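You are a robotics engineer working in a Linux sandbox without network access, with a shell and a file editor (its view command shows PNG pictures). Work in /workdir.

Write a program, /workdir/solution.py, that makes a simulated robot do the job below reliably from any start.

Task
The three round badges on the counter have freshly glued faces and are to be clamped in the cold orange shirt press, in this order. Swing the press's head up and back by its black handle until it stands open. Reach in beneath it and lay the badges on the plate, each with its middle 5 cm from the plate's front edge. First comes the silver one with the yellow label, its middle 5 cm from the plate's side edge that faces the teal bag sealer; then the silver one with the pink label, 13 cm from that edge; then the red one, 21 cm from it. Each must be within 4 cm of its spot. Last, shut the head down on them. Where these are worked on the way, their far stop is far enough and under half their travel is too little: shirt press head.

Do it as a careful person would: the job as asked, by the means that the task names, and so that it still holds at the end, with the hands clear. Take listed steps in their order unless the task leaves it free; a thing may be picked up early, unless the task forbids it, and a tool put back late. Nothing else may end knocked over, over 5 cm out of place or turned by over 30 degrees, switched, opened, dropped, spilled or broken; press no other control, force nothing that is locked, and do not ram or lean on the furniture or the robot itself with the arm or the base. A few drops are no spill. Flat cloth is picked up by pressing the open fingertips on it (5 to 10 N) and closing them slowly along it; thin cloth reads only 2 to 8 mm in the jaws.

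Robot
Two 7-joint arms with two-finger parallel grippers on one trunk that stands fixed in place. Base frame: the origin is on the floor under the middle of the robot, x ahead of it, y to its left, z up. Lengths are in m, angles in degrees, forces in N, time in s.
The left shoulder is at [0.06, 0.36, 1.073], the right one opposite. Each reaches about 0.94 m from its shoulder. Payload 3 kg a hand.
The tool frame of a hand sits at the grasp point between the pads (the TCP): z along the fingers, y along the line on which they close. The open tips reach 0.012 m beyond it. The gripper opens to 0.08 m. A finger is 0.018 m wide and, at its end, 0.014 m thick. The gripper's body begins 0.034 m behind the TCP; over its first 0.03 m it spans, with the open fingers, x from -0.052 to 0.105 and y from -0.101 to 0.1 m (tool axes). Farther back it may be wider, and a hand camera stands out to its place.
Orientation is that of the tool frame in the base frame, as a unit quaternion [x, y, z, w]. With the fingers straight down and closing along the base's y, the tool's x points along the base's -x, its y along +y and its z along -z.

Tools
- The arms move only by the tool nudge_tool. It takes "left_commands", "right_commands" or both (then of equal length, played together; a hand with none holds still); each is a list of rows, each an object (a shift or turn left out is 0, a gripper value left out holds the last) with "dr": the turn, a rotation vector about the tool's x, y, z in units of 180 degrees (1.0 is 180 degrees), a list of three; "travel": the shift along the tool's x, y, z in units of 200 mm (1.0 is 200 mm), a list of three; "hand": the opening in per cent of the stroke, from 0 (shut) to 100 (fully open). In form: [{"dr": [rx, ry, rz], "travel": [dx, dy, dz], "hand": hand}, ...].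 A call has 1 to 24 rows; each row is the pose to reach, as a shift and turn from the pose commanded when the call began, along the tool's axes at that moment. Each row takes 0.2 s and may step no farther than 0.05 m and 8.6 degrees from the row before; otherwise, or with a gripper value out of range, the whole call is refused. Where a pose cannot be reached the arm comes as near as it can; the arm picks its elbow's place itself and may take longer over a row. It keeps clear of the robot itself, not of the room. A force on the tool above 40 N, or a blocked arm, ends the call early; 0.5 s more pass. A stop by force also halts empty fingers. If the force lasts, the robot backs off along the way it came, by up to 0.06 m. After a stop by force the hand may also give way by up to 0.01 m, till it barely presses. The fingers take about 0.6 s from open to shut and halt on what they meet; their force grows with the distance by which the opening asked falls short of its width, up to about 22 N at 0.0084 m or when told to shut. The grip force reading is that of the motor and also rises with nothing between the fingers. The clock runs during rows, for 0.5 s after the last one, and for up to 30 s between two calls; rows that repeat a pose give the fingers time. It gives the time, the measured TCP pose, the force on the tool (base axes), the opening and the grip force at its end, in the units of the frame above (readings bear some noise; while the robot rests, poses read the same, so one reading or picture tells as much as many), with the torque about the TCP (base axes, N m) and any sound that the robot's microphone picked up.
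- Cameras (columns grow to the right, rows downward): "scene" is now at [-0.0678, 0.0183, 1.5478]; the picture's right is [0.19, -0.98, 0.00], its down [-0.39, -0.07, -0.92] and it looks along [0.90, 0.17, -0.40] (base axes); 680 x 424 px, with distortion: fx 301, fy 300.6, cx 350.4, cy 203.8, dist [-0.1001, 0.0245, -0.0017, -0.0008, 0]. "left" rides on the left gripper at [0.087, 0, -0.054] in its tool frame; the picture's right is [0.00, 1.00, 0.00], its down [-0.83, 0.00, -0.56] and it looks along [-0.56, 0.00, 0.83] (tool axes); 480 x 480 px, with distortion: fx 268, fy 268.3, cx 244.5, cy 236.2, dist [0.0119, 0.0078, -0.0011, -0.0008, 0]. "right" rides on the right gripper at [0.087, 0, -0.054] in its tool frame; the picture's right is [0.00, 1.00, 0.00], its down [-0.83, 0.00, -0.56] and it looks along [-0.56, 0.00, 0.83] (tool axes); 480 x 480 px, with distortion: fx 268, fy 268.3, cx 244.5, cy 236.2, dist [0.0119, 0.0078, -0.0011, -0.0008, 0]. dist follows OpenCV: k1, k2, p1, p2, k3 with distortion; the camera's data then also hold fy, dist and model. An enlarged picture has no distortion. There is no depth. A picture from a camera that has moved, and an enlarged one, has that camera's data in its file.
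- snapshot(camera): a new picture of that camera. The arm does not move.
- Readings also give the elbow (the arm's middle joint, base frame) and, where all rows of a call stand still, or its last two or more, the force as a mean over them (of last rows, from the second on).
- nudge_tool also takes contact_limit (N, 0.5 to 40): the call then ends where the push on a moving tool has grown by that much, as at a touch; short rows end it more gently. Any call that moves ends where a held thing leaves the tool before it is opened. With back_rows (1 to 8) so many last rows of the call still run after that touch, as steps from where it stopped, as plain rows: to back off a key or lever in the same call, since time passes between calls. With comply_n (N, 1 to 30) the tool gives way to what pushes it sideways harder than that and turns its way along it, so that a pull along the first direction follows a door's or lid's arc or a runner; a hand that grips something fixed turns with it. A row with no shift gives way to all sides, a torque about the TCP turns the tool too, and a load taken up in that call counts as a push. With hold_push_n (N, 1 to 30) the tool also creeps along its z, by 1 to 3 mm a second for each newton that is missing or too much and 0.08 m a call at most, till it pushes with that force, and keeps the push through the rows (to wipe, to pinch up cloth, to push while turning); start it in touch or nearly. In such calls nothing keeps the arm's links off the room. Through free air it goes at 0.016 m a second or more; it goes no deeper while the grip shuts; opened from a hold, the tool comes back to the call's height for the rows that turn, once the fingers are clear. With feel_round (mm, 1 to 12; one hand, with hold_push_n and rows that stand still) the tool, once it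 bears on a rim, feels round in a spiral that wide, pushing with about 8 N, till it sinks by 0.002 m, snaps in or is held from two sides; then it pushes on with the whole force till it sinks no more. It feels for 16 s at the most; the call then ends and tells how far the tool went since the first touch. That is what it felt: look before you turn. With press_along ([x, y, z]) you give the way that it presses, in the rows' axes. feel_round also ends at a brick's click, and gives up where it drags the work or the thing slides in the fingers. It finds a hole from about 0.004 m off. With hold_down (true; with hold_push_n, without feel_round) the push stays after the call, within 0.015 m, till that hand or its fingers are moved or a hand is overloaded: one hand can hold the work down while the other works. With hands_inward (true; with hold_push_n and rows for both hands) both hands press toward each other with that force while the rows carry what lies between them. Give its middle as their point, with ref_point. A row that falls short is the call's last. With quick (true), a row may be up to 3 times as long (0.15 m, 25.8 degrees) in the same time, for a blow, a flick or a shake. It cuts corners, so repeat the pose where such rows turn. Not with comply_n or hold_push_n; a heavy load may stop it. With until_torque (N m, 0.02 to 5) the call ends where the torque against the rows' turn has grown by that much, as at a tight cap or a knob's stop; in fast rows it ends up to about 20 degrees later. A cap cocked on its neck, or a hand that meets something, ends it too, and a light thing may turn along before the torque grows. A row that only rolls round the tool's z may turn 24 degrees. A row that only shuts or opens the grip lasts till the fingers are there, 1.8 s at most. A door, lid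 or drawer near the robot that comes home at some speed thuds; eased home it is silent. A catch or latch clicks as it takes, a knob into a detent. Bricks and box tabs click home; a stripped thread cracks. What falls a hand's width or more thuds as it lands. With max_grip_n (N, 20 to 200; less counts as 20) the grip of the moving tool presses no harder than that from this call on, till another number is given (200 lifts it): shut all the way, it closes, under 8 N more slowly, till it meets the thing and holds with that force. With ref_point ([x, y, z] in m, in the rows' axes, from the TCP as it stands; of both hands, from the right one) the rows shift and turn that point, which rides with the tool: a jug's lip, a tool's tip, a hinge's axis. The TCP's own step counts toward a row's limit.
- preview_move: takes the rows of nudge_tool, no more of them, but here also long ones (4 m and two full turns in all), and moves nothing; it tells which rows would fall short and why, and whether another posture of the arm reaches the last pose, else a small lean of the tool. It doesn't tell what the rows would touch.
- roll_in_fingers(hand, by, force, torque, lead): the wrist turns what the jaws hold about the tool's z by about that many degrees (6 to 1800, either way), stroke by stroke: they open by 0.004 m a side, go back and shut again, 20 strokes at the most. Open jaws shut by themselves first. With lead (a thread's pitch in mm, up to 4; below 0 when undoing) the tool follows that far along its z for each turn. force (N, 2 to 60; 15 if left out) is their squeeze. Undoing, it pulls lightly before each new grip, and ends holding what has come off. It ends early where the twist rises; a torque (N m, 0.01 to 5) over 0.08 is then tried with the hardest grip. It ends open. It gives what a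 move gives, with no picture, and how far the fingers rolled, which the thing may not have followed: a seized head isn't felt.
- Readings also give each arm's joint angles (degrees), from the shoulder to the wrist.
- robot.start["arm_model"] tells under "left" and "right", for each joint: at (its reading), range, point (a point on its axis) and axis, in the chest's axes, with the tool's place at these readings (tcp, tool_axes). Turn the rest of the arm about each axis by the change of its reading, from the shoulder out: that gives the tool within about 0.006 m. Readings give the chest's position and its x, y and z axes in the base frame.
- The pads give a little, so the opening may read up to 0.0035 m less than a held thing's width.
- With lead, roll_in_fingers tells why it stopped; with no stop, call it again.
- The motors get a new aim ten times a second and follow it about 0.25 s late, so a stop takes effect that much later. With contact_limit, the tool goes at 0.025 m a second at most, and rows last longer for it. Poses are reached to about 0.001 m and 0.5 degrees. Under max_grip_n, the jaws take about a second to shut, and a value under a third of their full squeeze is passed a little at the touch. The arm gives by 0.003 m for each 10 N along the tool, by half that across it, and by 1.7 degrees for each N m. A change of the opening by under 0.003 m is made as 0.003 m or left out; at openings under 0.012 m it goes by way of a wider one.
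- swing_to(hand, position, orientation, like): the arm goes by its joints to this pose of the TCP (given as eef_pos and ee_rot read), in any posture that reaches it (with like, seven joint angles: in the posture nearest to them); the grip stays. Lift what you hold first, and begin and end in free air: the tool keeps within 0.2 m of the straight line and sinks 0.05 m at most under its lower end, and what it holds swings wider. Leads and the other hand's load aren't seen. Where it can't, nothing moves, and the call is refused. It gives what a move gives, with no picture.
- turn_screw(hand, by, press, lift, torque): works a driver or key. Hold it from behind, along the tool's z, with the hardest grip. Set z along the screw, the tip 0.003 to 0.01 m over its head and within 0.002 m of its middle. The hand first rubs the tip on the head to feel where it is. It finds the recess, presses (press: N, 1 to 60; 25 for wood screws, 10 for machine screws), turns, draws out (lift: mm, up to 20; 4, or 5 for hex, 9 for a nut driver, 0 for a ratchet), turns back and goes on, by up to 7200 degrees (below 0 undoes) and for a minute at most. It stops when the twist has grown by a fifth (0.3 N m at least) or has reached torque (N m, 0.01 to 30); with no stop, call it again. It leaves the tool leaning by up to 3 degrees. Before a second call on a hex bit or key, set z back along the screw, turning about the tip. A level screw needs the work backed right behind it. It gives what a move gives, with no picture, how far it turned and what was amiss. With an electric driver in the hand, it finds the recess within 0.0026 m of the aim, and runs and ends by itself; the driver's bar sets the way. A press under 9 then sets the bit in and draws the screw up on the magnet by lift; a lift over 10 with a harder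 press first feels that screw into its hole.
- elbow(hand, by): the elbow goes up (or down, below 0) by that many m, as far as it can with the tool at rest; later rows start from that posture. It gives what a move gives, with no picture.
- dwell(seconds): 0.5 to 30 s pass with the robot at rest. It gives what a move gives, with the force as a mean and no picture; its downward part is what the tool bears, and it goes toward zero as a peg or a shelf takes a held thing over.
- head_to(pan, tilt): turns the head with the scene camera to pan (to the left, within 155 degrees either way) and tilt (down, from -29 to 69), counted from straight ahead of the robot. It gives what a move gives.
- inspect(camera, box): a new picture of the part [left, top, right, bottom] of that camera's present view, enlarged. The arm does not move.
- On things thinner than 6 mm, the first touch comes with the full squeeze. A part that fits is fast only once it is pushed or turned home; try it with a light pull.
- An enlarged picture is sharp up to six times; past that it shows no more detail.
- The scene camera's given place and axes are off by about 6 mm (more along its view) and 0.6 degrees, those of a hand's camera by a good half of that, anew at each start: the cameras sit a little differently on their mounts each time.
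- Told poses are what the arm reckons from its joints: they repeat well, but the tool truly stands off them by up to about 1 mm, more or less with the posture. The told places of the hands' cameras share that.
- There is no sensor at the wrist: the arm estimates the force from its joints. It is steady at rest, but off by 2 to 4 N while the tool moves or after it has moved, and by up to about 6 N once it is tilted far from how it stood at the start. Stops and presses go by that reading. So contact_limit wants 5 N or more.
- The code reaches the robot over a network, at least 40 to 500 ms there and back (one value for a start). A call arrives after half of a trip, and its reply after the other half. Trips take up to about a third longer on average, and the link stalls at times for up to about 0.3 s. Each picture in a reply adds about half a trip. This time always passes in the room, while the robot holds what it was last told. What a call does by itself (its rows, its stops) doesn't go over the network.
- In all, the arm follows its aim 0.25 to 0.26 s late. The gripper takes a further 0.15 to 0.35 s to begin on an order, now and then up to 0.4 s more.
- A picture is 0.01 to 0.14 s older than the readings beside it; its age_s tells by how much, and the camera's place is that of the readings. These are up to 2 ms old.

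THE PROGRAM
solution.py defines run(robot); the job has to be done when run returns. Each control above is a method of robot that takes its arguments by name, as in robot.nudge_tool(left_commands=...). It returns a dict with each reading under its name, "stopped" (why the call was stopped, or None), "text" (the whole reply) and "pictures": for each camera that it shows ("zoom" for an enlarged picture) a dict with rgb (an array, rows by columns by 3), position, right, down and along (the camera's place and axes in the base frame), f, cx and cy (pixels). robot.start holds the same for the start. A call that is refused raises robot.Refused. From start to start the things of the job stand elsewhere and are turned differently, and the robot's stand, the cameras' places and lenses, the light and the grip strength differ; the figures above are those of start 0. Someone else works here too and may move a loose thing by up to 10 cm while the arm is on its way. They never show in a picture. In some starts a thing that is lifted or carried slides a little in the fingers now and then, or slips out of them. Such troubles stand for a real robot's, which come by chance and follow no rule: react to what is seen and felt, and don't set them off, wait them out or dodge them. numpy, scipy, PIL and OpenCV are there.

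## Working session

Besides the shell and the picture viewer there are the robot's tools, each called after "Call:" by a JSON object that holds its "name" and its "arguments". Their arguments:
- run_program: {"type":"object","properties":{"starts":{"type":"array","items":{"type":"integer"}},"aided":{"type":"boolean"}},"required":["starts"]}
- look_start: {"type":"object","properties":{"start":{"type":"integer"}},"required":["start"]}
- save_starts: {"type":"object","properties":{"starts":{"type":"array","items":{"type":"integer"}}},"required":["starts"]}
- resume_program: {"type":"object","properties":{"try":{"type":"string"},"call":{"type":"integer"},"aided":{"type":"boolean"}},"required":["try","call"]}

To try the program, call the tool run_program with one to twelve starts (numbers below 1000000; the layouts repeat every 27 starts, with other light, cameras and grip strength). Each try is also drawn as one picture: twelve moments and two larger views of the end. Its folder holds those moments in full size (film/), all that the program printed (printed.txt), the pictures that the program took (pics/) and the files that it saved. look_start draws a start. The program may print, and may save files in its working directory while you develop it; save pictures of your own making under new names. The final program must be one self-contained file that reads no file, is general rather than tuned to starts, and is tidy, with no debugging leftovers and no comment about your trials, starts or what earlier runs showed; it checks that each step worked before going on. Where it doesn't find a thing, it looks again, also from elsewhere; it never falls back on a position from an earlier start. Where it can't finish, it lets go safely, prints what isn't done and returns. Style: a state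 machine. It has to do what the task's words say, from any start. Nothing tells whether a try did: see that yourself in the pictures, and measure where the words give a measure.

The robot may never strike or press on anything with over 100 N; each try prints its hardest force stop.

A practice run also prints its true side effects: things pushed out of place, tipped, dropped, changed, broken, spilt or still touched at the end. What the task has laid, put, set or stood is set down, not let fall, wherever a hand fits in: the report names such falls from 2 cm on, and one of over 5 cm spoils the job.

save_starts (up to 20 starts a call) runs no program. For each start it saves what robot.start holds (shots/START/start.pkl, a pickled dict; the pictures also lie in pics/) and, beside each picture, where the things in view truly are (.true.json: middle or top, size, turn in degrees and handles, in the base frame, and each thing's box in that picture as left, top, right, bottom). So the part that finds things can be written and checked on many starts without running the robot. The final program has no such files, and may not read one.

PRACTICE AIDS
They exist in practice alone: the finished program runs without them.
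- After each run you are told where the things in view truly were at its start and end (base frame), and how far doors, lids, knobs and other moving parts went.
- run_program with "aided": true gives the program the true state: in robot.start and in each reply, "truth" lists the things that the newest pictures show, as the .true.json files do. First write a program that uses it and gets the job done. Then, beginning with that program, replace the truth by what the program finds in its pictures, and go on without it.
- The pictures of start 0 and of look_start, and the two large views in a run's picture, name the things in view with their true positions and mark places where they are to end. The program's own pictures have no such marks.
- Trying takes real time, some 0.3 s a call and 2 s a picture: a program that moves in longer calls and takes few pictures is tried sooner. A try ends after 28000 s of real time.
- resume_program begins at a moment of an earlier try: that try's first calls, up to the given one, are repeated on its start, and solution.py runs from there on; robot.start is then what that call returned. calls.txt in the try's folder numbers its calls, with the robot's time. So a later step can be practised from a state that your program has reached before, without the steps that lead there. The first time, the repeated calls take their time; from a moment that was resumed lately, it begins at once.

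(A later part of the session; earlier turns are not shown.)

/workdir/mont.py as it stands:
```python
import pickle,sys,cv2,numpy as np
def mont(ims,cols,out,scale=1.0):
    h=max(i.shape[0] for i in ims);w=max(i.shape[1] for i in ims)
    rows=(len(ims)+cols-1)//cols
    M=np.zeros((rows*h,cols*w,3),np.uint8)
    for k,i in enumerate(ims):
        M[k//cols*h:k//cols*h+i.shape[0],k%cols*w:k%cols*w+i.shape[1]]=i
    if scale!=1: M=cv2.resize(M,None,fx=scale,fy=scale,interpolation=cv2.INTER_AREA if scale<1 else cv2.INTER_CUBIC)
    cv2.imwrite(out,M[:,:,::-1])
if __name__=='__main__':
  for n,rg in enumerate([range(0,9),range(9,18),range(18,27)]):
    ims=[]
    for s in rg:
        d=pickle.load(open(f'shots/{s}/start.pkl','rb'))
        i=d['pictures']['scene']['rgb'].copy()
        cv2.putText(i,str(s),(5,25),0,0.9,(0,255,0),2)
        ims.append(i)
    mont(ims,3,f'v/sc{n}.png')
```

View /workdir/v/sc0.png

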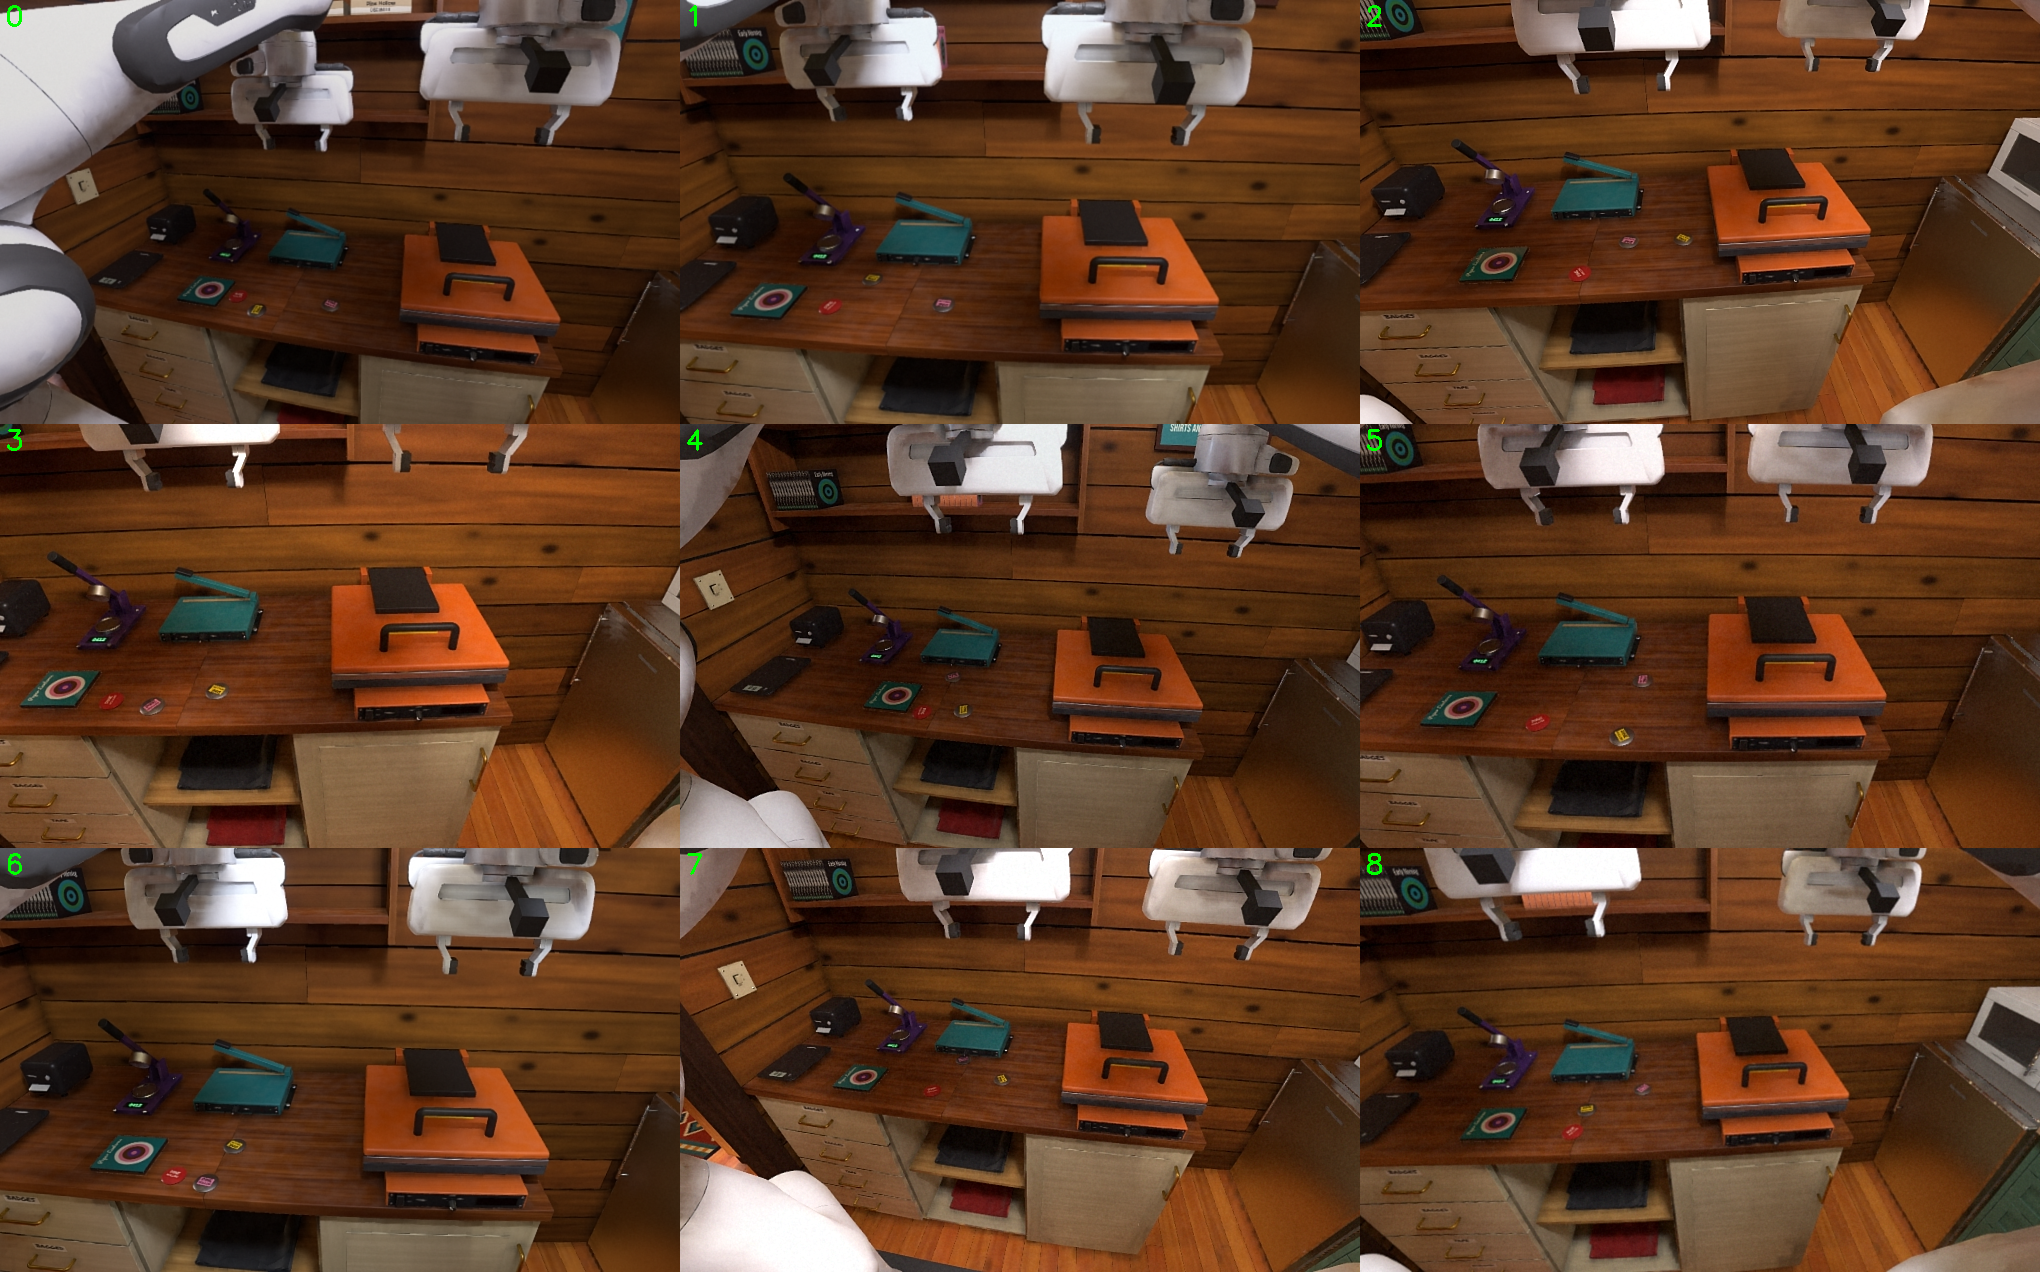

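View /workdir/v/sc1.png

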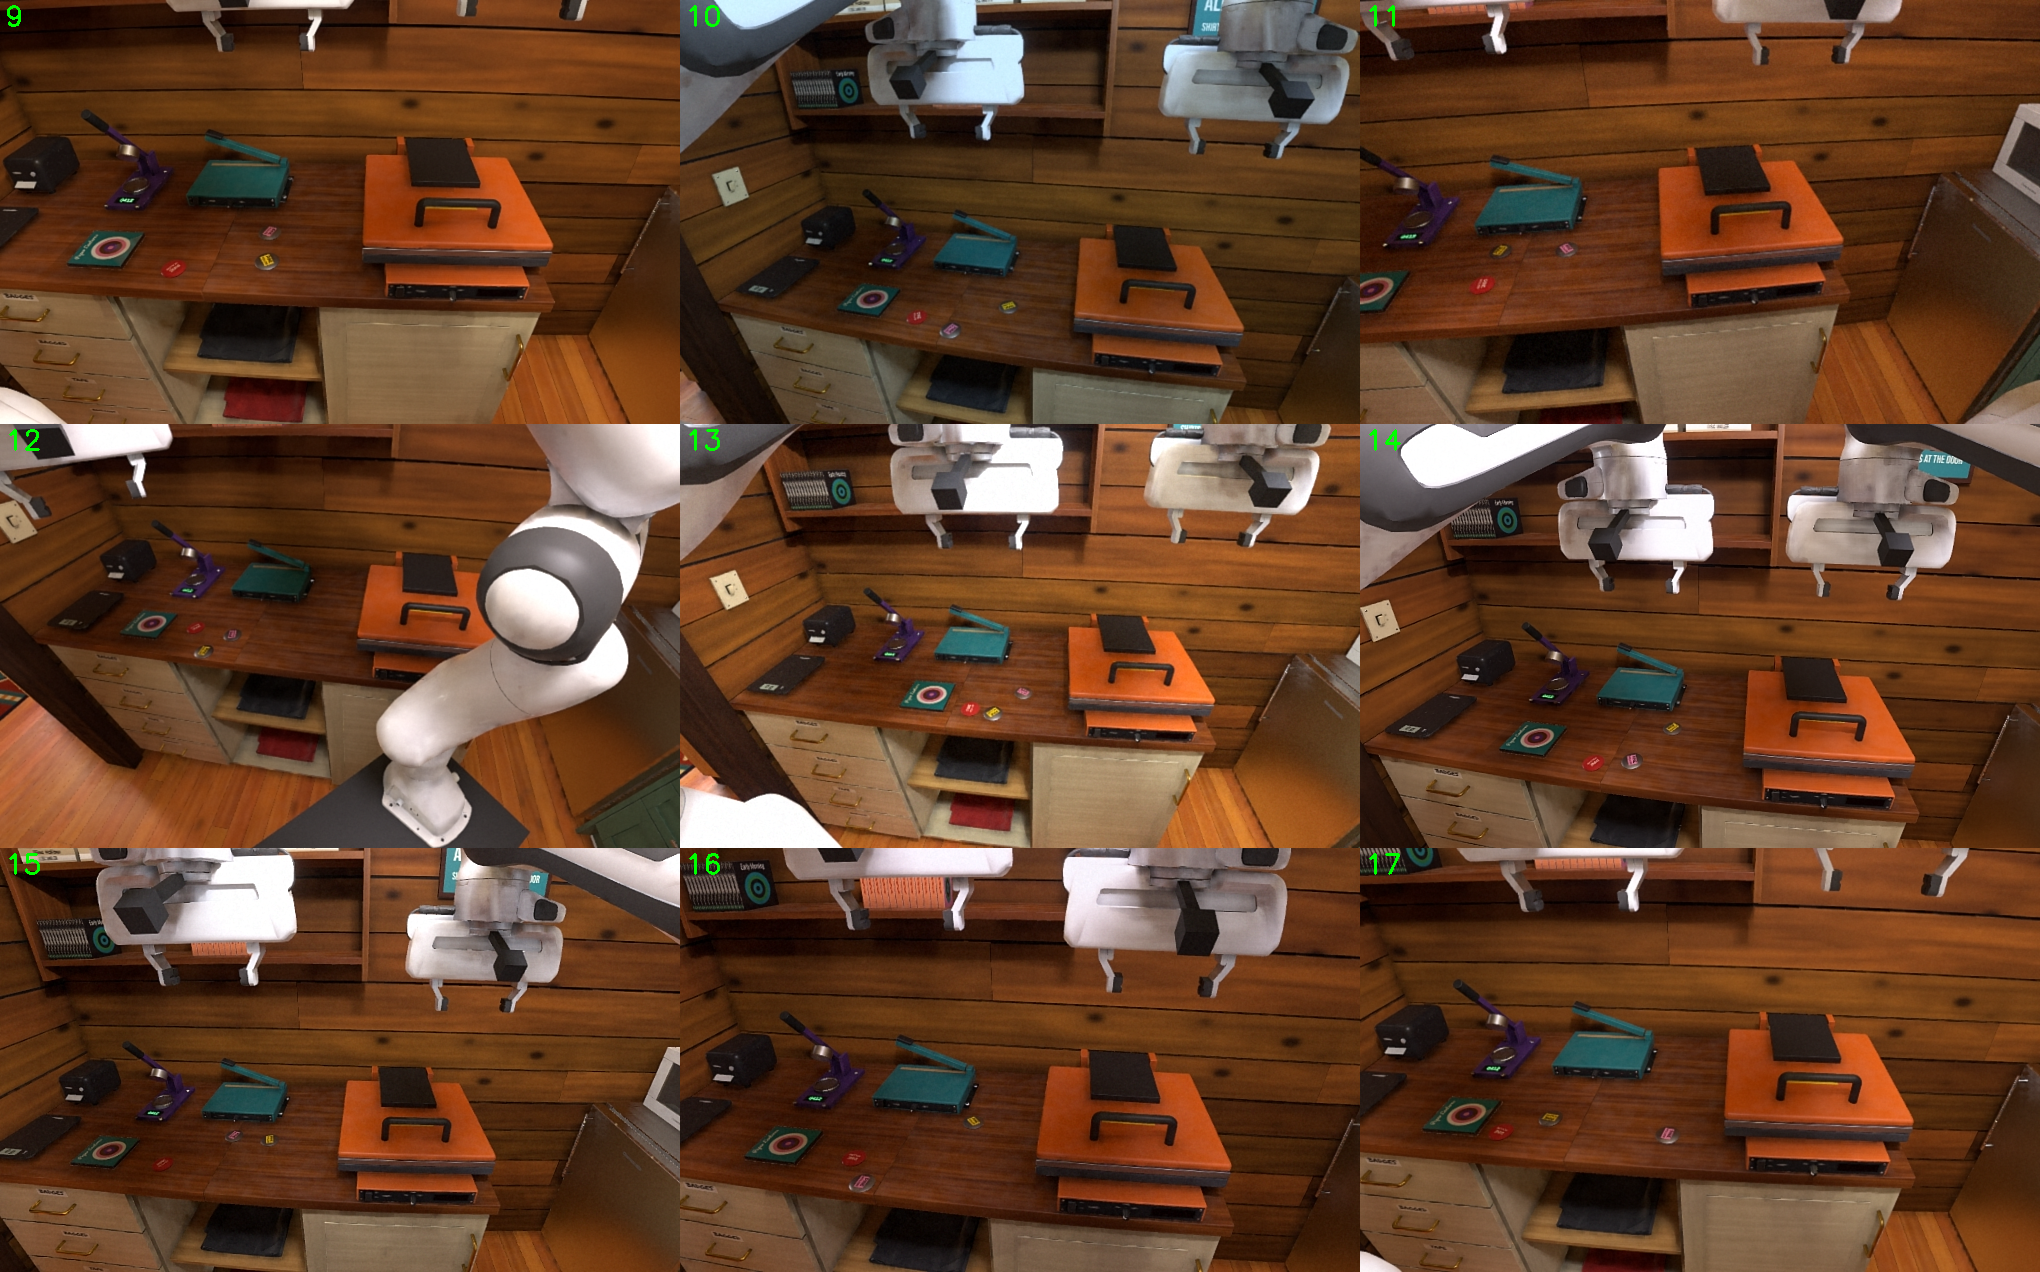

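View /workdir/v/sc2.png

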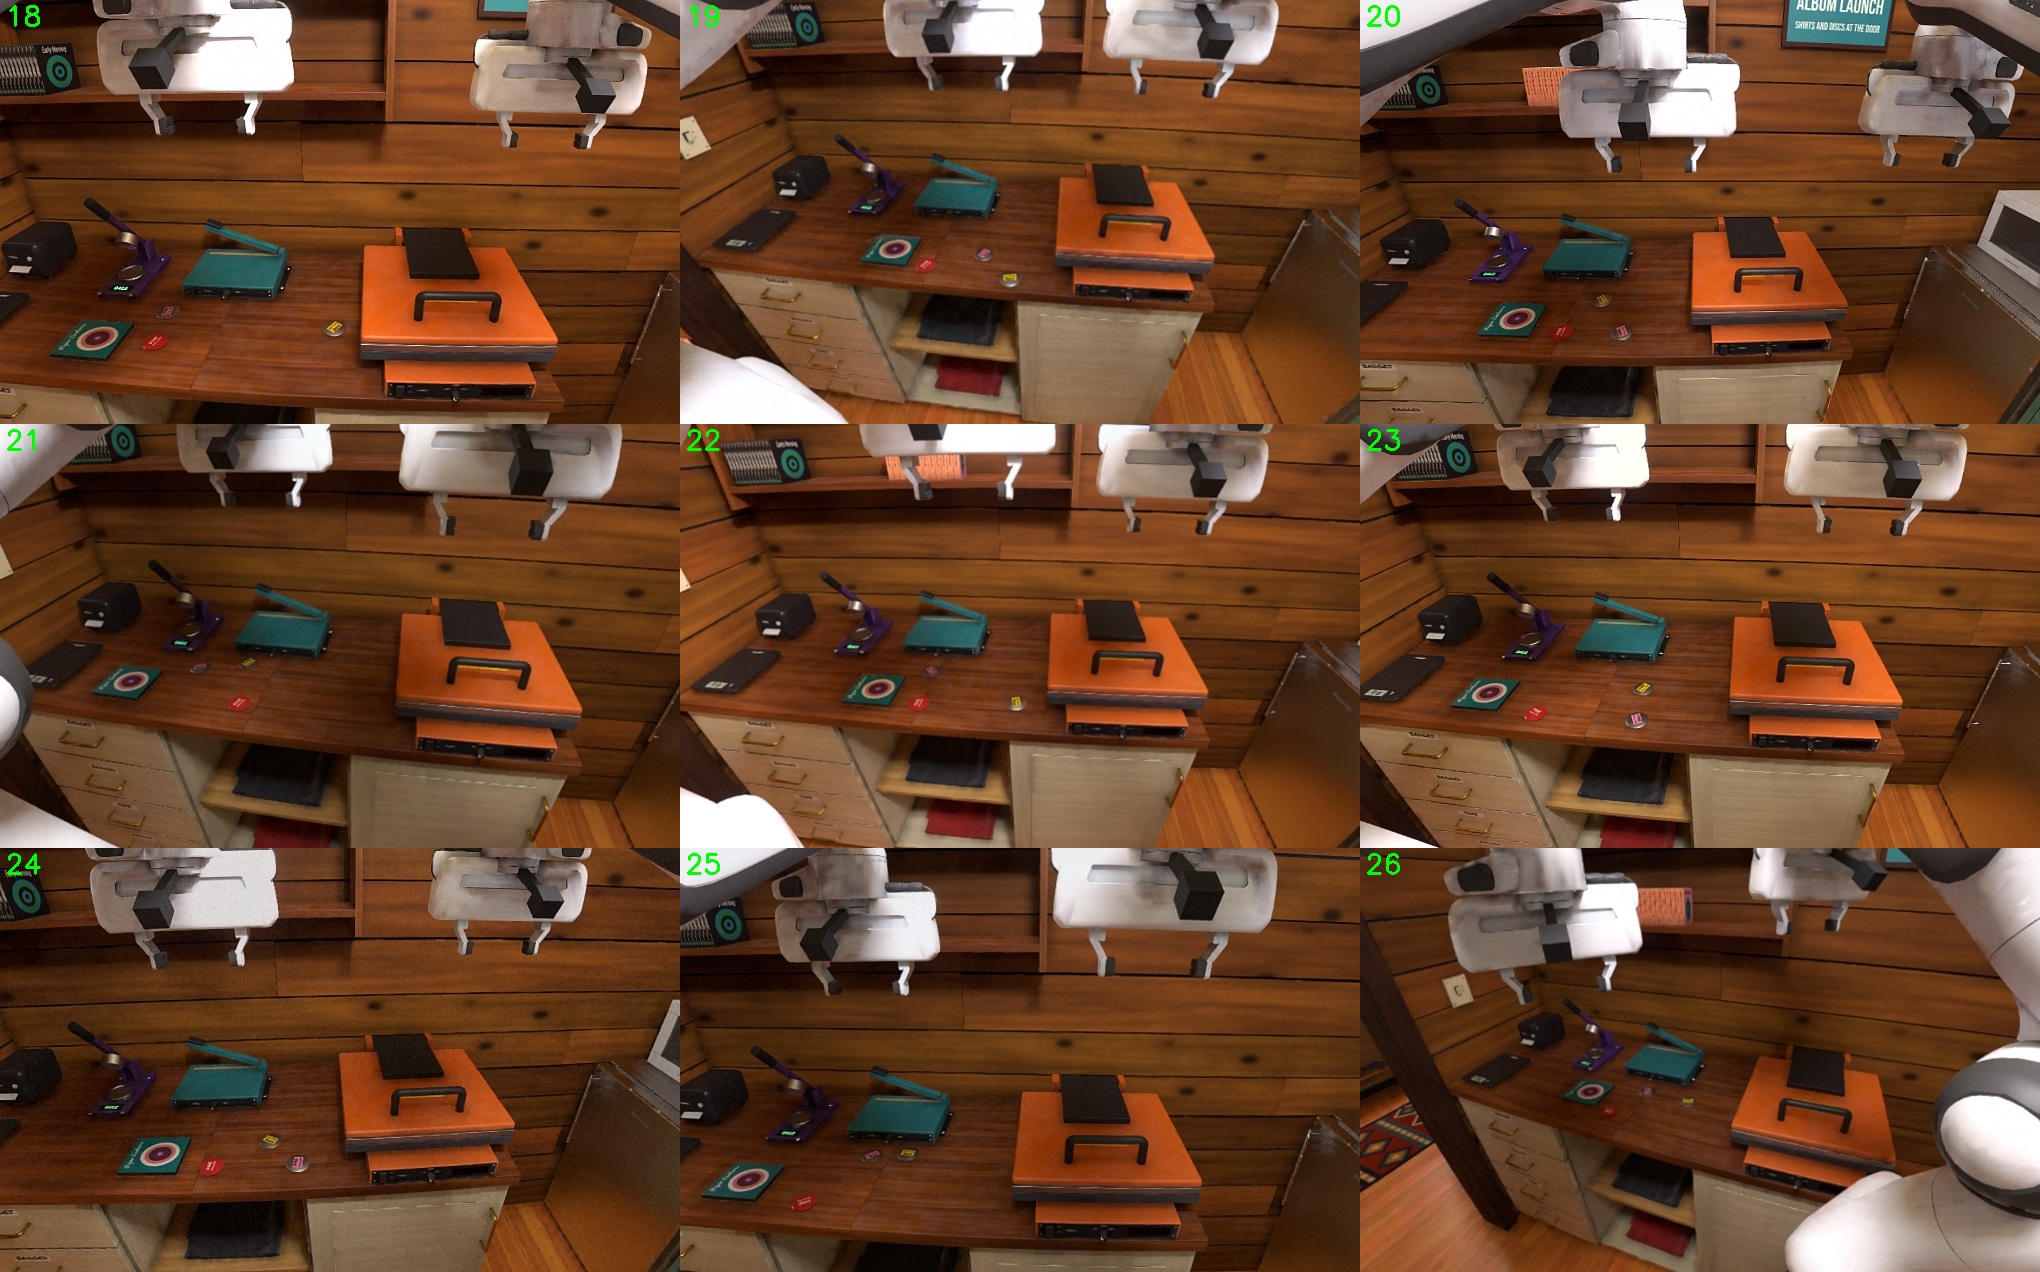

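```bash
cd /workdir; cat > base.py <<'E'
import numpy as np, cv2, pickle, json
from scipy.spatial.transform import Rotation as Rot
def unit(v):
    v=np.asarray(v,float); return v/np.linalg.norm(v)
def frame(z,y):
    z=unit(z); y=np.asarray(y,float); y=unit(y-z*(y@z)); return np.column_stack([np.cross(y,z),y,z])
class Rig:
    def __init__(s,robot):
        s.r=robot; s.last=robot.start; s.n=0
    def pose(s,h):
        return np.array(s.last[h+'_eef_pos']),Rot.from_quat(s.last[h+'_ee_rot']).as_matrix()
    def call(s,name,**k):
        r=getattr(s.r,name)(**k)
        if 'left_eef_pos' in r: s.last=r
        return r
    def rows(s,h,poses,grip=None):
        p0,R0=s.pose(h); out=[]
        for p,R in poses:
            d={'travel':(R0.T@(p-p0)/0.2).tolist(),'dr':(Rot.from_matrix(R0.T@R).as_rotvec()/np.pi).tolist()}
            if grip is not None: d['hand']=grip
            out.append(d)
        return out
    def line(s,h,p,R,step=0.03,ang=6,grip=None,**k):
        p=np.asarray(p,float)
        while True:
            p0,R0=s.pose(h); rv=Rot.from_matrix(R0.T@R).as_rotvec()
            n=int(max(1,np.ceil(np.linalg.norm(p-p0)/step),np.ceil(np.degrees(np.linalg.norm(rv))/ang)))
            ps=[(p0+(p-p0)*i/n,R0@Rot.from_rotvec(rv*i/n).as_matrix()) for i in range(1,min(n,24)+1)]
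            r=s.call('nudge_tool',**{h+'_commands':s.rows(h,ps,grip)},**k)
            if n<=24 or r['stopped']: return r
    def brief(s,h,tag=''):
        r=s.last
        print(tag,'t',r['time'],'p',r[h+'_eef_pos'],'F',r[h+'_wrist_force'],'T',r[h+'_wrist_torque'],'w',r[h+'_grip_width'],'gf',r[h+'_finger_force'],'q',r[h+'_joint angles'],'stop',r['stopped'])
E
cat base.py > solution.py; cat >> solution.py <<'E'
def run(robot):
    g=Rig(robot)
    h='right'
    s=np.sin;c=np.cos;rad=np.radians
    r=g.line(h,[0.55,-0.185,1.25],frame([0,0,-1],[0,1,0]))
    print(r['text']); print(r.keys()); print({k:list(v.keys()) for k,v in r['pictures'].items()})
    r=g.call('snapshot',camera='right'); print(r['text']); print(r.keys())
    r=g.line(h,[0.50,-0.185,1.06],frame([s(rad(50)),0,-c(rad(50))],[0,1,0]));g.brief(h)
    r=g.call('snapshot',camera='right')
    r=g.call('inspect',camera='scene',box=[380,200,580,380]); print(r['text']); print({k:{a:b for a,b in v.items() if a!='rgb'} for k,v in r['pictures'].items()})
    r=g.line(h,[0.50,-0.185,1.25],frame([0,0,-1],[0,1,0]))
    r=g.call('preview_move',right_commands=g.rows(h,[(np.array([0.7,-0.185,1.3]),frame([0,0,-1],[0,1,0])),(np.array([0.821,-0.185,1.337]),frame([0,0,-1],[0,1,0]))])); print(r['text']); print(r.keys())
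    h='left'
    R=frame([0,-s(rad(50)),-c(rad(50))],[1,0,0])
    r=g.line(h,[0.6,0.2,1.25],frame([0,0,-1],[0,1,0]));g.brief(h)
    r=g.line(h,[0.6,0.12,1.09],R);g.brief(h)
    r=g.call('snapshot',camera='left')
    r=g.call('snapshot',camera='scene')
    r=g.line(h,[0.6,0.3,1.1],frame([0,0,-1],[0,1,0]));g.brief(h)
    r=g.call('snapshot',camera='left')
    r=g.call('head_to',pan=0,tilt=35); print(r['text']); print(list(r['pictures']))
E
```

```text
(no output)
```

Call:
{"name": "run_program", "arguments": {"starts": [0], "aided": true}}

```text
start 0: the program ran to its end; ended at 20 s after 14 calls; force stops 0; side effects: none; picture: runs/003_start0/film.png
truly, at the start (base frame, m): shirt press head middle [0.762, -0.185, 0.979], turned to -0.0 degrees (shut 0.0, open 55.0); badge blank middle [0.573, 0.442, 0.883], turned -178.0 degrees; shirt press platen top [0.748, -0.185, 0.955], turned -90.0 degrees; badge blank middle [0.641, 0.226, 0.883], turned -105.0 degrees; pin badge middle [0.62, 0.532, 0.883], turned -84.0 degrees
truly, at the end (base frame, m): shirt press head middle [0.762, -0.185, 0.979], turned to -0.0 degrees (shut 0.0, open 55.0); badge blank middle [0.573, 0.442, 0.883], turned -178.0 degrees; badge blank middle [0.641, 0.226, 0.883], turned -105.0 degrees; pin badge middle [0.62, 0.532, 0.883], turned -84.0 degrees; bag sealer timer knob middle [0.807, 0.385, 0.9], turned to -0.0 degrees (shut 0.0, open 270.0); bag sealer power switch middle [0.813, 0.485, 0.902], turned to -7.0 degrees (shut -7.0, open 7.0); shirt press heat knob middle [0.497, -0.175, 0.898], turned to 0.0 degrees (shut 0.0, open 120.0); shirt press power switch middle [0.503, -0.065, 0.906], turned to -7.0 degrees (shut -7.0, open 7.0); bagged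 disc middle [0.62, 0.671, 0.886], turned 0.0 degrees; bag sealer bar middle [0.988, 0.399, 0.984], turned to -0.0 degrees (shut 0.0, open 20.0)
truly, parts that move: shirt press head turns from 0 (shut) to 55 (open) degrees: -0 at the start, -0 to -0 on the way, -0 at the end; shirt press heat knob turns from 0 (shut) to 120 (open) degrees: 0 at the start, 0 to 0 on the way, 0 at the end; shirt press power switch turns from -7 (shut) to 7 (open) degrees: -7 at the start, -7 to -7 on the way, -7 at the end; bag sealer timer knob turns from 0 (shut) to 270 (open) degrees: -0 at the start, -0 to -0 on the way, -0 at the end; bag sealer power switch turns from -7 (shut) to 7 (open) degrees: -7 at the start, -7 to -7 on the way, -7 at the end; bag sealer bar turns from 0 (shut) to 20 (open) degrees: -0 at the start, -0 to -0 on the way, -0 at the end
 -0.0001, 1.073]
chest axes: [[1.0, 0.0, 0.0002], [0.0, 1.0, 0.0], [-0.0002, 0.0, 1.0]]
head pan, tilt: [10.8, 23.4]
dict_keys(['stopped', 'text', 'time', 'left_eef_pos', 'left_ee_rot', 'left_wrist_force', 'left_wrist_torque', 'left_grip_width', 'left_finger_force', 'left_joint angles', 'left_elbow', 'right_eef_pos', 'right_ee_rot', 'right_wrist_force', 'right_wrist_torque', 'right_grip_width', 'right_finger_force', 'right_joint angles', 'right_elbow', "right joints allow a turn about the tool's z of", 'chest position', 'chest axes', 'head pan, tilt', 'truth', 'pictures'])
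{}
taken
dict_keys(['stopped', 'text', 'taken', 'truth', 'pictures'])
 t 5.5 p [0.5003, -0.1854, 1.0601] F [2.2, 1.0, 1.2] T [-0.06, 0.29, -0.15] w 0.08 gf 0.1 q [-12.4, -23.9, 26.6, 152.5, -85.7, 2.4, 101.4] stop None
2.15 times; it has an f, cx and cy of its own
{'zoom': {'position': array([-0.0678,  0.0187,  1.5478]), 'right': array([ 1.868e-01, -9.824e-01,  2.000e-04]), 'down': array([-0.3908, -0.0746, -0.9174]), 'along': array([ 0.9013,  0.1713, -0.3979]), 'f': 646.5, 'cx': 38.4, 'cy': 8.0, 'age_s': 0.04}}
right hand would fall short: row 2 (row 2: the arm is stretched; short by 0.127 m and 0.0 degrees; no clear posture reaches the last pose from here)
dict_keys(['stopped', 'text', 'right hand would fall short', 'truth', 'pictures'])
 t 10.7 p [0.5998, 0.2, 1.2498] F [1.2, -0.7, 1.3] T [0.18, 0.25, 0.02] w 0.08 gf 0.1 q [7.4, 1.1, 9.3, 90.9, -0.2, 88.1, 16.6] stop None
 t 14.6 p [0.6, 0.1197, 1.0903] F [-0.2, 0.2, 1.0] T [0.14, 0.01, -0.14] w 0.08 gf 0.1 q [11.2, 3.2, 1.2, 119.4, 58.9, 60.8, -109.9] stop None
 t 18.7 p [0.6003, 0.3008, 1.1001] F [0.3, -2.0, 0.4] T [0.17, -0.07, -0.03] w 0.08 gf 0.0 q [2.7, -1.9, 3.5, 116.5, -0.1, 65.3, 6.6] stop None
time: 20.0
left_eef_pos: [0.6005, 0.3005, 1.1004]
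left_ee_rot: [-0.001, 1.0, 0.002, 0.002]
left_wrist_force: [0.5, -1.6, 0.2]
left_wrist_torque: [0.14, -0.03, -0.03]
left_grip_width: 0.08
left_finger_force: 0.2
left_joint angles: [2.8, -1.9, 3.5, 116.5, -0.1, 65.3, 6.4]
left_elbow: [0.131, 0.3511, 1.392]
right_eef_pos: [0.5009, -0.1843, 1.2494]
right_ee_rot: [0.0, 1.0, 0.002, -0.004]
right_wrist_force: [1.7, 1.7, 0.9]
right_wrist_torque: [-0.17, 0.13, 0.12]
right_grip_width: 0.08
right_finger_force: 0.1
right_joint angles: [33.5, -15.0, -10.1, 108.5, -2.3, 86.6, 23.8]
right_elbow: [0.065, -0.3741, 1.3992]
chest position: [0.0, -0.0001, 1.073]
chest axes: [[1.0, 0.0, 0.0], [0.0, 1.0, 0.0], [0.0, 0.0, 1.0]]
head pan, tilt: [0.0, 35.1]
[]
```

```bash
cd /workdir; ls -R runs/003_start0; head -30 runs/003_start0/printed.txt; cat runs/003_start0/calls.txt | cut -c1-200; python3 -c "
import cv2,glob
from mont import mont
fs=[f for f in sorted(glob.glob('runs/003_start0/pics/*.png')) if not '000_' in f]
print(fs)
mont([cv2.imread(f)[:,:,::-1] for f in fs],3,'v/a.png')"
```

```text
runs/003_start0:
calls.txt
film
film.png
pics
printed.txt
solution.py

runs/003_start0/film:
00_0s.png
01_0s.png
02_5s.png
03_5s.png
04_11s.png
05_11s.png
06_15s.png
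07_15s.png
08_20s.png
09_20s.png
10_20s.png
11_20s.png

runs/003_start0/pics:
000_left.json
000_left.png
000_right.json
000_right.png
000_scene.json
000_scene.png
002_right.json
002_right.png
005_right.json
005_right.png
006_zoom.json
006_zoom.png
012_left.json
012_left.png
013_scene.json
013_scene.png
015_left.json
015_left.png
time: 3.0
left_eef_pos: [0.4333, 0.217, 1.4297]
left_ee_rot: [0.0, 1.0, 0.0, 0.0]
left_wrist_force: [1.0, -1.3, 0.9]
left_wrist_torque: [0.13, 0.08, 0.04]
left_grip_width: 0.08
left_finger_force: 0.0
left_joint angles: [8.1, -15.1, 9.4, 79.8, 2.7, 115.0, 18.4]
left_elbow: [0.0541, 0.3471, 1.3991]
right_eef_pos: [0.5497, -0.1853, 1.2503]
right_ee_rot: [0.0, 1.0, 0.001, -0.001]
right_wrist_force: [-1.6, -0.1, 1.3]
right_wrist_torque: [0.04, -0.28, 0.02]
right_grip_width: 0.08
right_finger_force: 0.1
right_joint angles: [32.8, -6.9, -12.3, 100.0, -1.4, 86.9, 20.7]
right_elbow: [0.1049, -0.3519, 1.396]
right joints allow a turn about the tool's z of: [100.0, -230.0]
chest position: [-0.0002, -0.0001, 1.073]
chest axes: [[1.0, 0.0, 0.0002], [0.0, 1.0, 0.0], [-0.0002, 0.0, 1.0]]
head pan, tilt: [10.8, 23.4]
dict_keys(['stopped', 'text', 'time', 'left_eef_pos', 'left_ee_rot', 'left_wrist_force', 'left_wrist_torque', 'left_grip_width', 'left_finger_force', 'left_joint angles', 'left_elbow', 'right_eef_pos', 'right_ee_rot', 'right_wrist_force', 'right_wrist_torque', 'right_grip_width', 'right_finger_force', 'right_joint angles', 'right_elbow', "right joints allow a turn about the tool's z of", 'chest position', 'chest axes', 'head pan, tilt', 'truth', 'pictures'])
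{}
taken
dict_keys(['stopped', 'text', 'taken', 'truth', 'pictures'])
 t 5.5 p [0.5003, -0.1854, 1.0601] F [2.2, 1.0, 1.2] T [-0.06, 0.29, -0.15] w 0.08 gf 0.1 q [-12.4, -23.9, 26.6, 152.5, -85.7, 2.4, 101.4] stop None
2.15 times; it has an f, cx and cy of its own
{'zoom': {'position': array([-0.0678,  0.0187,  1.5478]), 'right': array([ 1.868e-01, -9.824e-01,  2.000e-04]), 'down': array([-0.3908, -0.0746, -0.9174]), 'along': array([ 0.9013,  0.1713, -0.3979]), 'f': 646.5, 'cx': 38.4, 'cy': 8.0, 'age_s': 0.04}}
right hand would fall short: row 2 (row 2: the arm is stretched; short by 0.127 m and 0.0 degrees; no clear posture reaches the last pose from here)
dict_keys(['stopped', 'text', 'right hand would fall short', 'truth', 'pictures'])
1 3.0 s nudge_tool
2 3.0 s snapshot
3 5.5 s nudge_tool
4 5.5 s snapshot
5 5.6 s inspect
6 8.1 s nudge_tool
7 8.2 s preview_move
8 10.7 s nudge_tool
9 14.6 s nudge_tool
10 14.7 s snapshot
11 14.8 s snapshot
12 18.7 s nudge_tool
13 18.8 s snapshot
14 20.0 s head_to
['runs/003_start0/pics/002_right.png', 'runs/003_start0/pics/005_right.png', 'runs/003_start0/pics/006_zoom.png', 'runs/003_start0/pics/012_left.png', 'runs/003_start0/pics/013_scene.png', 'runs/003_start0/pics/015_left.png']
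```

View /workdir/v/a.png

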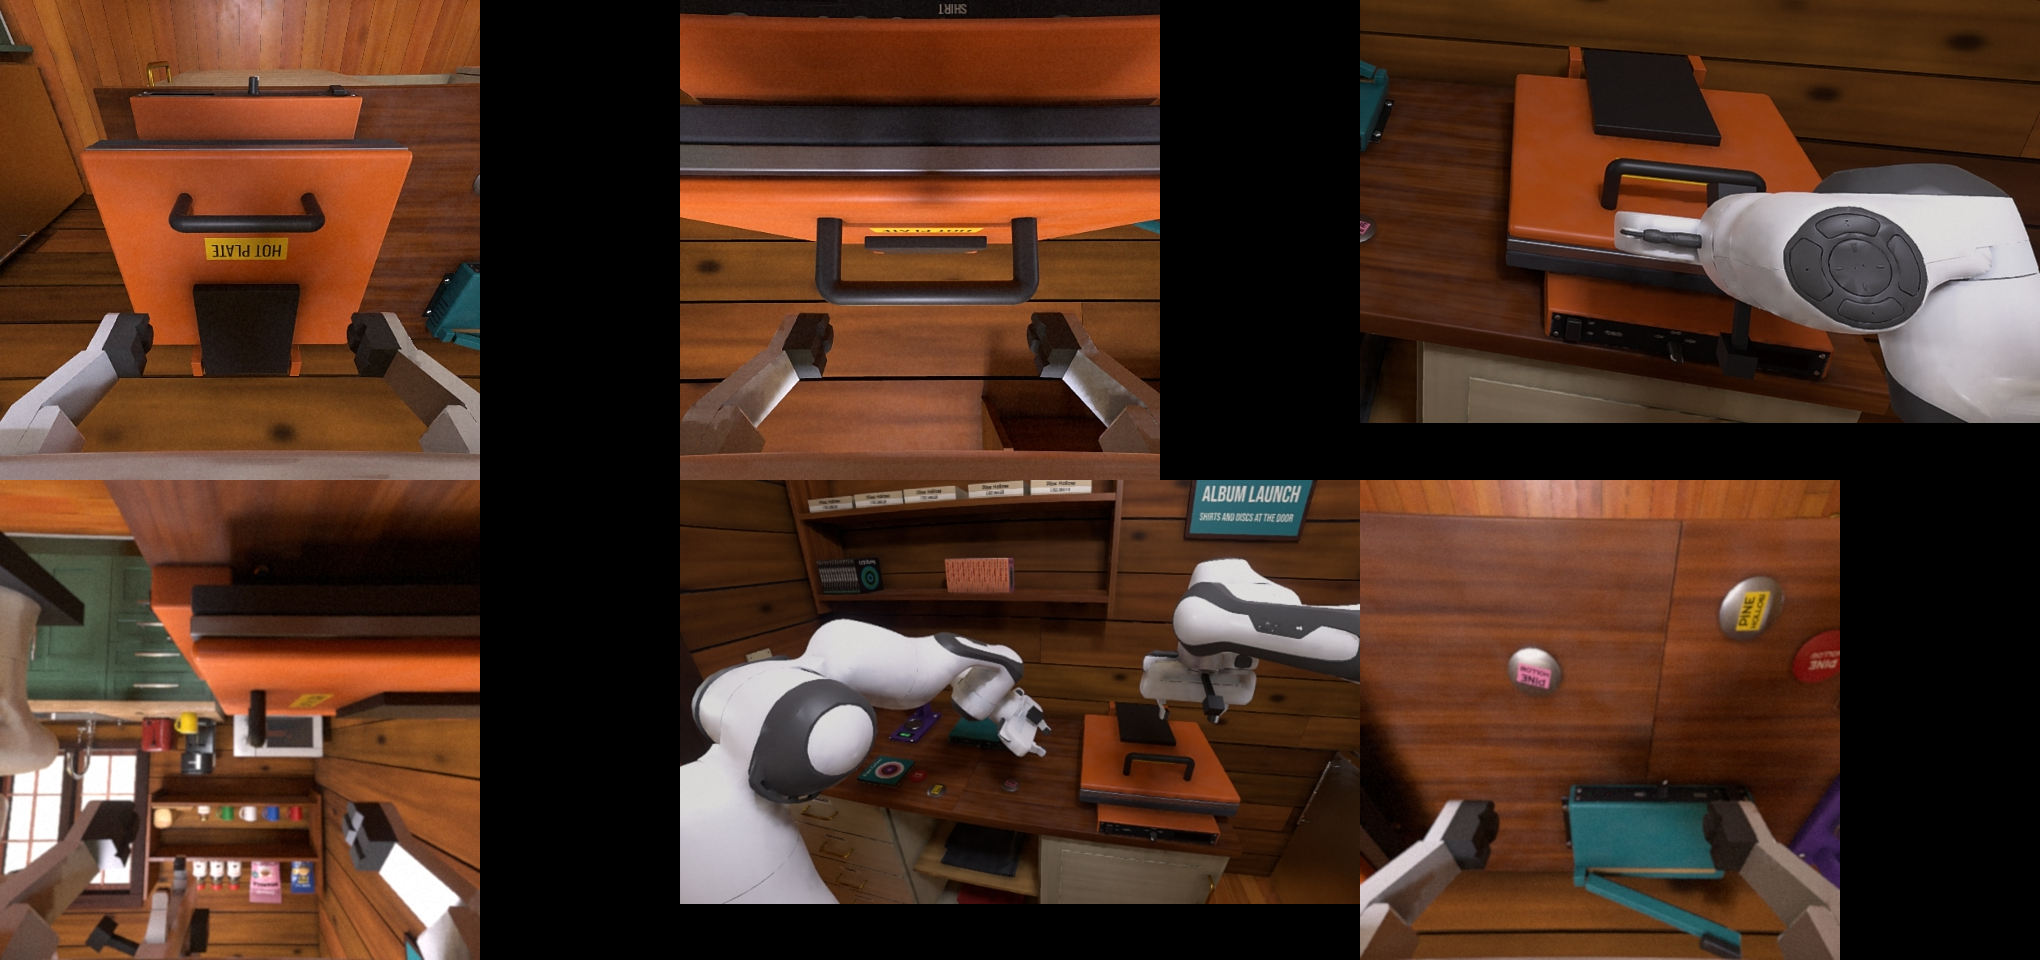

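```bash
cd /workdir; cat > cam.py <<'E'
import json,cv2,numpy as np
def load(f):
    c=json.load(open(f[:-4]+'.json')); c={k:(np.array(v) if isinstance(v,list) else v) for k,v in c.items()}
    c['rgb']=cv2.imread(f)[:,:,::-1].copy(); return c
def KD(c):
    return np.array([[c['f'],0,c['cx']],[0,c.get('fy',c['f']),c['cy']],[0,0,1.]]),np.array(c.get('dist',np.zeros(5)),float)
def ax(c): return np.array([c['right'],c['down'],c['along']],float)
def proj(c,P):
    P=np.atleast_2d(np.asarray(P,float)); K,D=KD(c)
    q=(P-c['position'])@ax(c).T
    return cv2.projectPoints(q,np.zeros(3),np.zeros(3),K,D)[0][:,0]
def ray(c,uv):
    K,D=KD(c); u=cv2.undistortPoints(np.atleast_2d(np.asarray(uv,float))[:,None],K,D)[:,0]
    return np.c_[u,np.ones(len(u))]@ax(c)
def onplane(c,uv,axis,val):
    d=ray(c,uv); t=(val-c['position'][axis])/d[:,axis]; return c['position']+d*t[:,None]
E
python3 -c "
from cam import *
np.set_printoptions(precision=4,suppress=True)
c=load('runs/003_start0/pics/005_right.png')
print('handle on x=.618',onplane(c,[[135,260],[160,260],[333,260],[359,260],[245,281],[245,304],[148,218],[345,218]],0,0.618))
print('front x=.568',onplane(c,[[245,104],[245,143],[245,174],[245,180],[245,200]],0,0.568))
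print('front x=.565',onplane(c,[[245,104],[245,143],[245,174],[245,180],[245,200]],0,0.565))
c=load('runs/003_start0/pics/002_right.png')
for z in (0.99,0.995,1.0): print(z,onplane(c,[[83,153],[412,153],[360,344],[136,344]],2,z).round(4).tolist())
print(onplane(c,[[88,143],[408,142]],2,0.93))
print('base',onplane(c,[[131,97],[362,97]],2,0.92))
print('arm',onplane(c,[[194,286],[299,286],[202,375],[290,375]],2,1.015))
ims=[]
for f in ['002_right','005_right']:
    ims.append(cv2.resize(load('runs/003_start0/pics/%s.png'%f)['rgb'],None,fx=2,fy=2,interpolation=cv2.INTER_CUBIC))
from mont import mont
mont(ims,2,'v/a.png')
"
```

```text
handle on x=.618 [[ 0.618  -0.2723  1.0263]
 [ 0.618  -0.2526  1.0263]
 [ 0.618  -0.1151  1.0263]
 [ 0.618  -0.0944  1.0263]
 [ 0.618  -0.1852  1.0428]
 [ 0.618  -0.1852  1.0606]
 [ 0.618  -0.2632  0.9926]
 [ 0.618  -0.1043  0.9925]]
front x=.568 [[ 0.568  -0.1854  0.9269]
 [ 0.568  -0.1854  0.9527]
 [ 0.568  -0.1854  0.9729]
 [ 0.568  -0.1854  0.9768]
 [ 0.568  -0.1854  0.9895]]
front x=.565 [[ 0.565  -0.1854  0.9287]
 [ 0.565  -0.1854  0.9541]
 [ 0.565  -0.1855  0.9739]
 [ 0.565  -0.1855  0.9777]
 [ 0.565  -0.1855  0.9902]]
0.99 [[0.5596, -0.3736, 0.99], [0.5597, 0.0095, 0.99], [0.9292, 0.0383, 0.99], [0.9277, -0.3957, 0.99]]
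0.995 [[0.558, -0.3706, 0.995], [0.5581, 0.0064, 0.995], [0.9218, 0.0348, 0.995], [0.9203, -0.3924, 0.995]]
1.0 [[0.5565, -0.3676, 1.0], [0.5566, 0.0033, 1.0], [0.9144, 0.0312, 1.0], [0.9129, -0.389, 1.0]]
[[ 0.5644 -0.3979  0.93  ]
 [ 0.5632  0.0362  0.93  ]]
base [[ 0.5098 -0.3303  0.92  ]
 [ 0.5097 -0.0357  0.92  ]]
arm [[ 0.7488 -0.2613  1.015 ]
 [ 0.7492 -0.1046  1.015 ]
 [ 0.9939 -0.2708  1.015 ]
 [ 0.9948 -0.0949  1.015 ]]
```

```bash
cd /workdir; cat > ov.py <<'E'
from cam import *
from mont import mont
def seg(c,im,a,b,s,col=(0,255,0)):
    P=np.linspace(a,b,30); ok=(P-c['position'])@c['along']>0.02
    if ok.sum()<2: return
    uv=(proj(c,P[ok])+0.5)*s-0.5
    uv=uv[(np.abs(uv)<3000).all(1)]
    cv2.polylines(im,[np.round(uv*16).astype(np.int32)],False,col,1,cv2.LINE_AA,4)
def rect(c,im,x0,x1,y0,y1,z,s,col=(0,255,0)):
    q=[(x0,y0,z),(x1,y0,z),(x1,y1,z),(x0,y1,z)]
    for i in range(4): seg(c,im,q[i],q[(i+1)%4],s,col)
if __name__=='__main__':
  ims=[]
  for f in ['002_right','012_left']:
    c=load('runs/003_start0/pics/%s.png'%f); s=2
    im=cv2.resize(c['rgb'],None,fx=2,fy=2,interpolation=cv2.INTER_CUBIC)
    rect(c,im,.568,.928,-.375,.005,1.0,s)
    rect(c,im,.568,.928,-.375,.005,.955,s,(0,255,255))
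    seg(c,im,(.618,-.265,1.053),(.618,-.105,1.053),s)
    seg(c,im,(.993,-.265,1.0),(.993,-.105,1.0),s)
    ims.append(im)
  mont(ims,2,'v/a.png')
E
python3 ov.py
```

```text
(no output)
```

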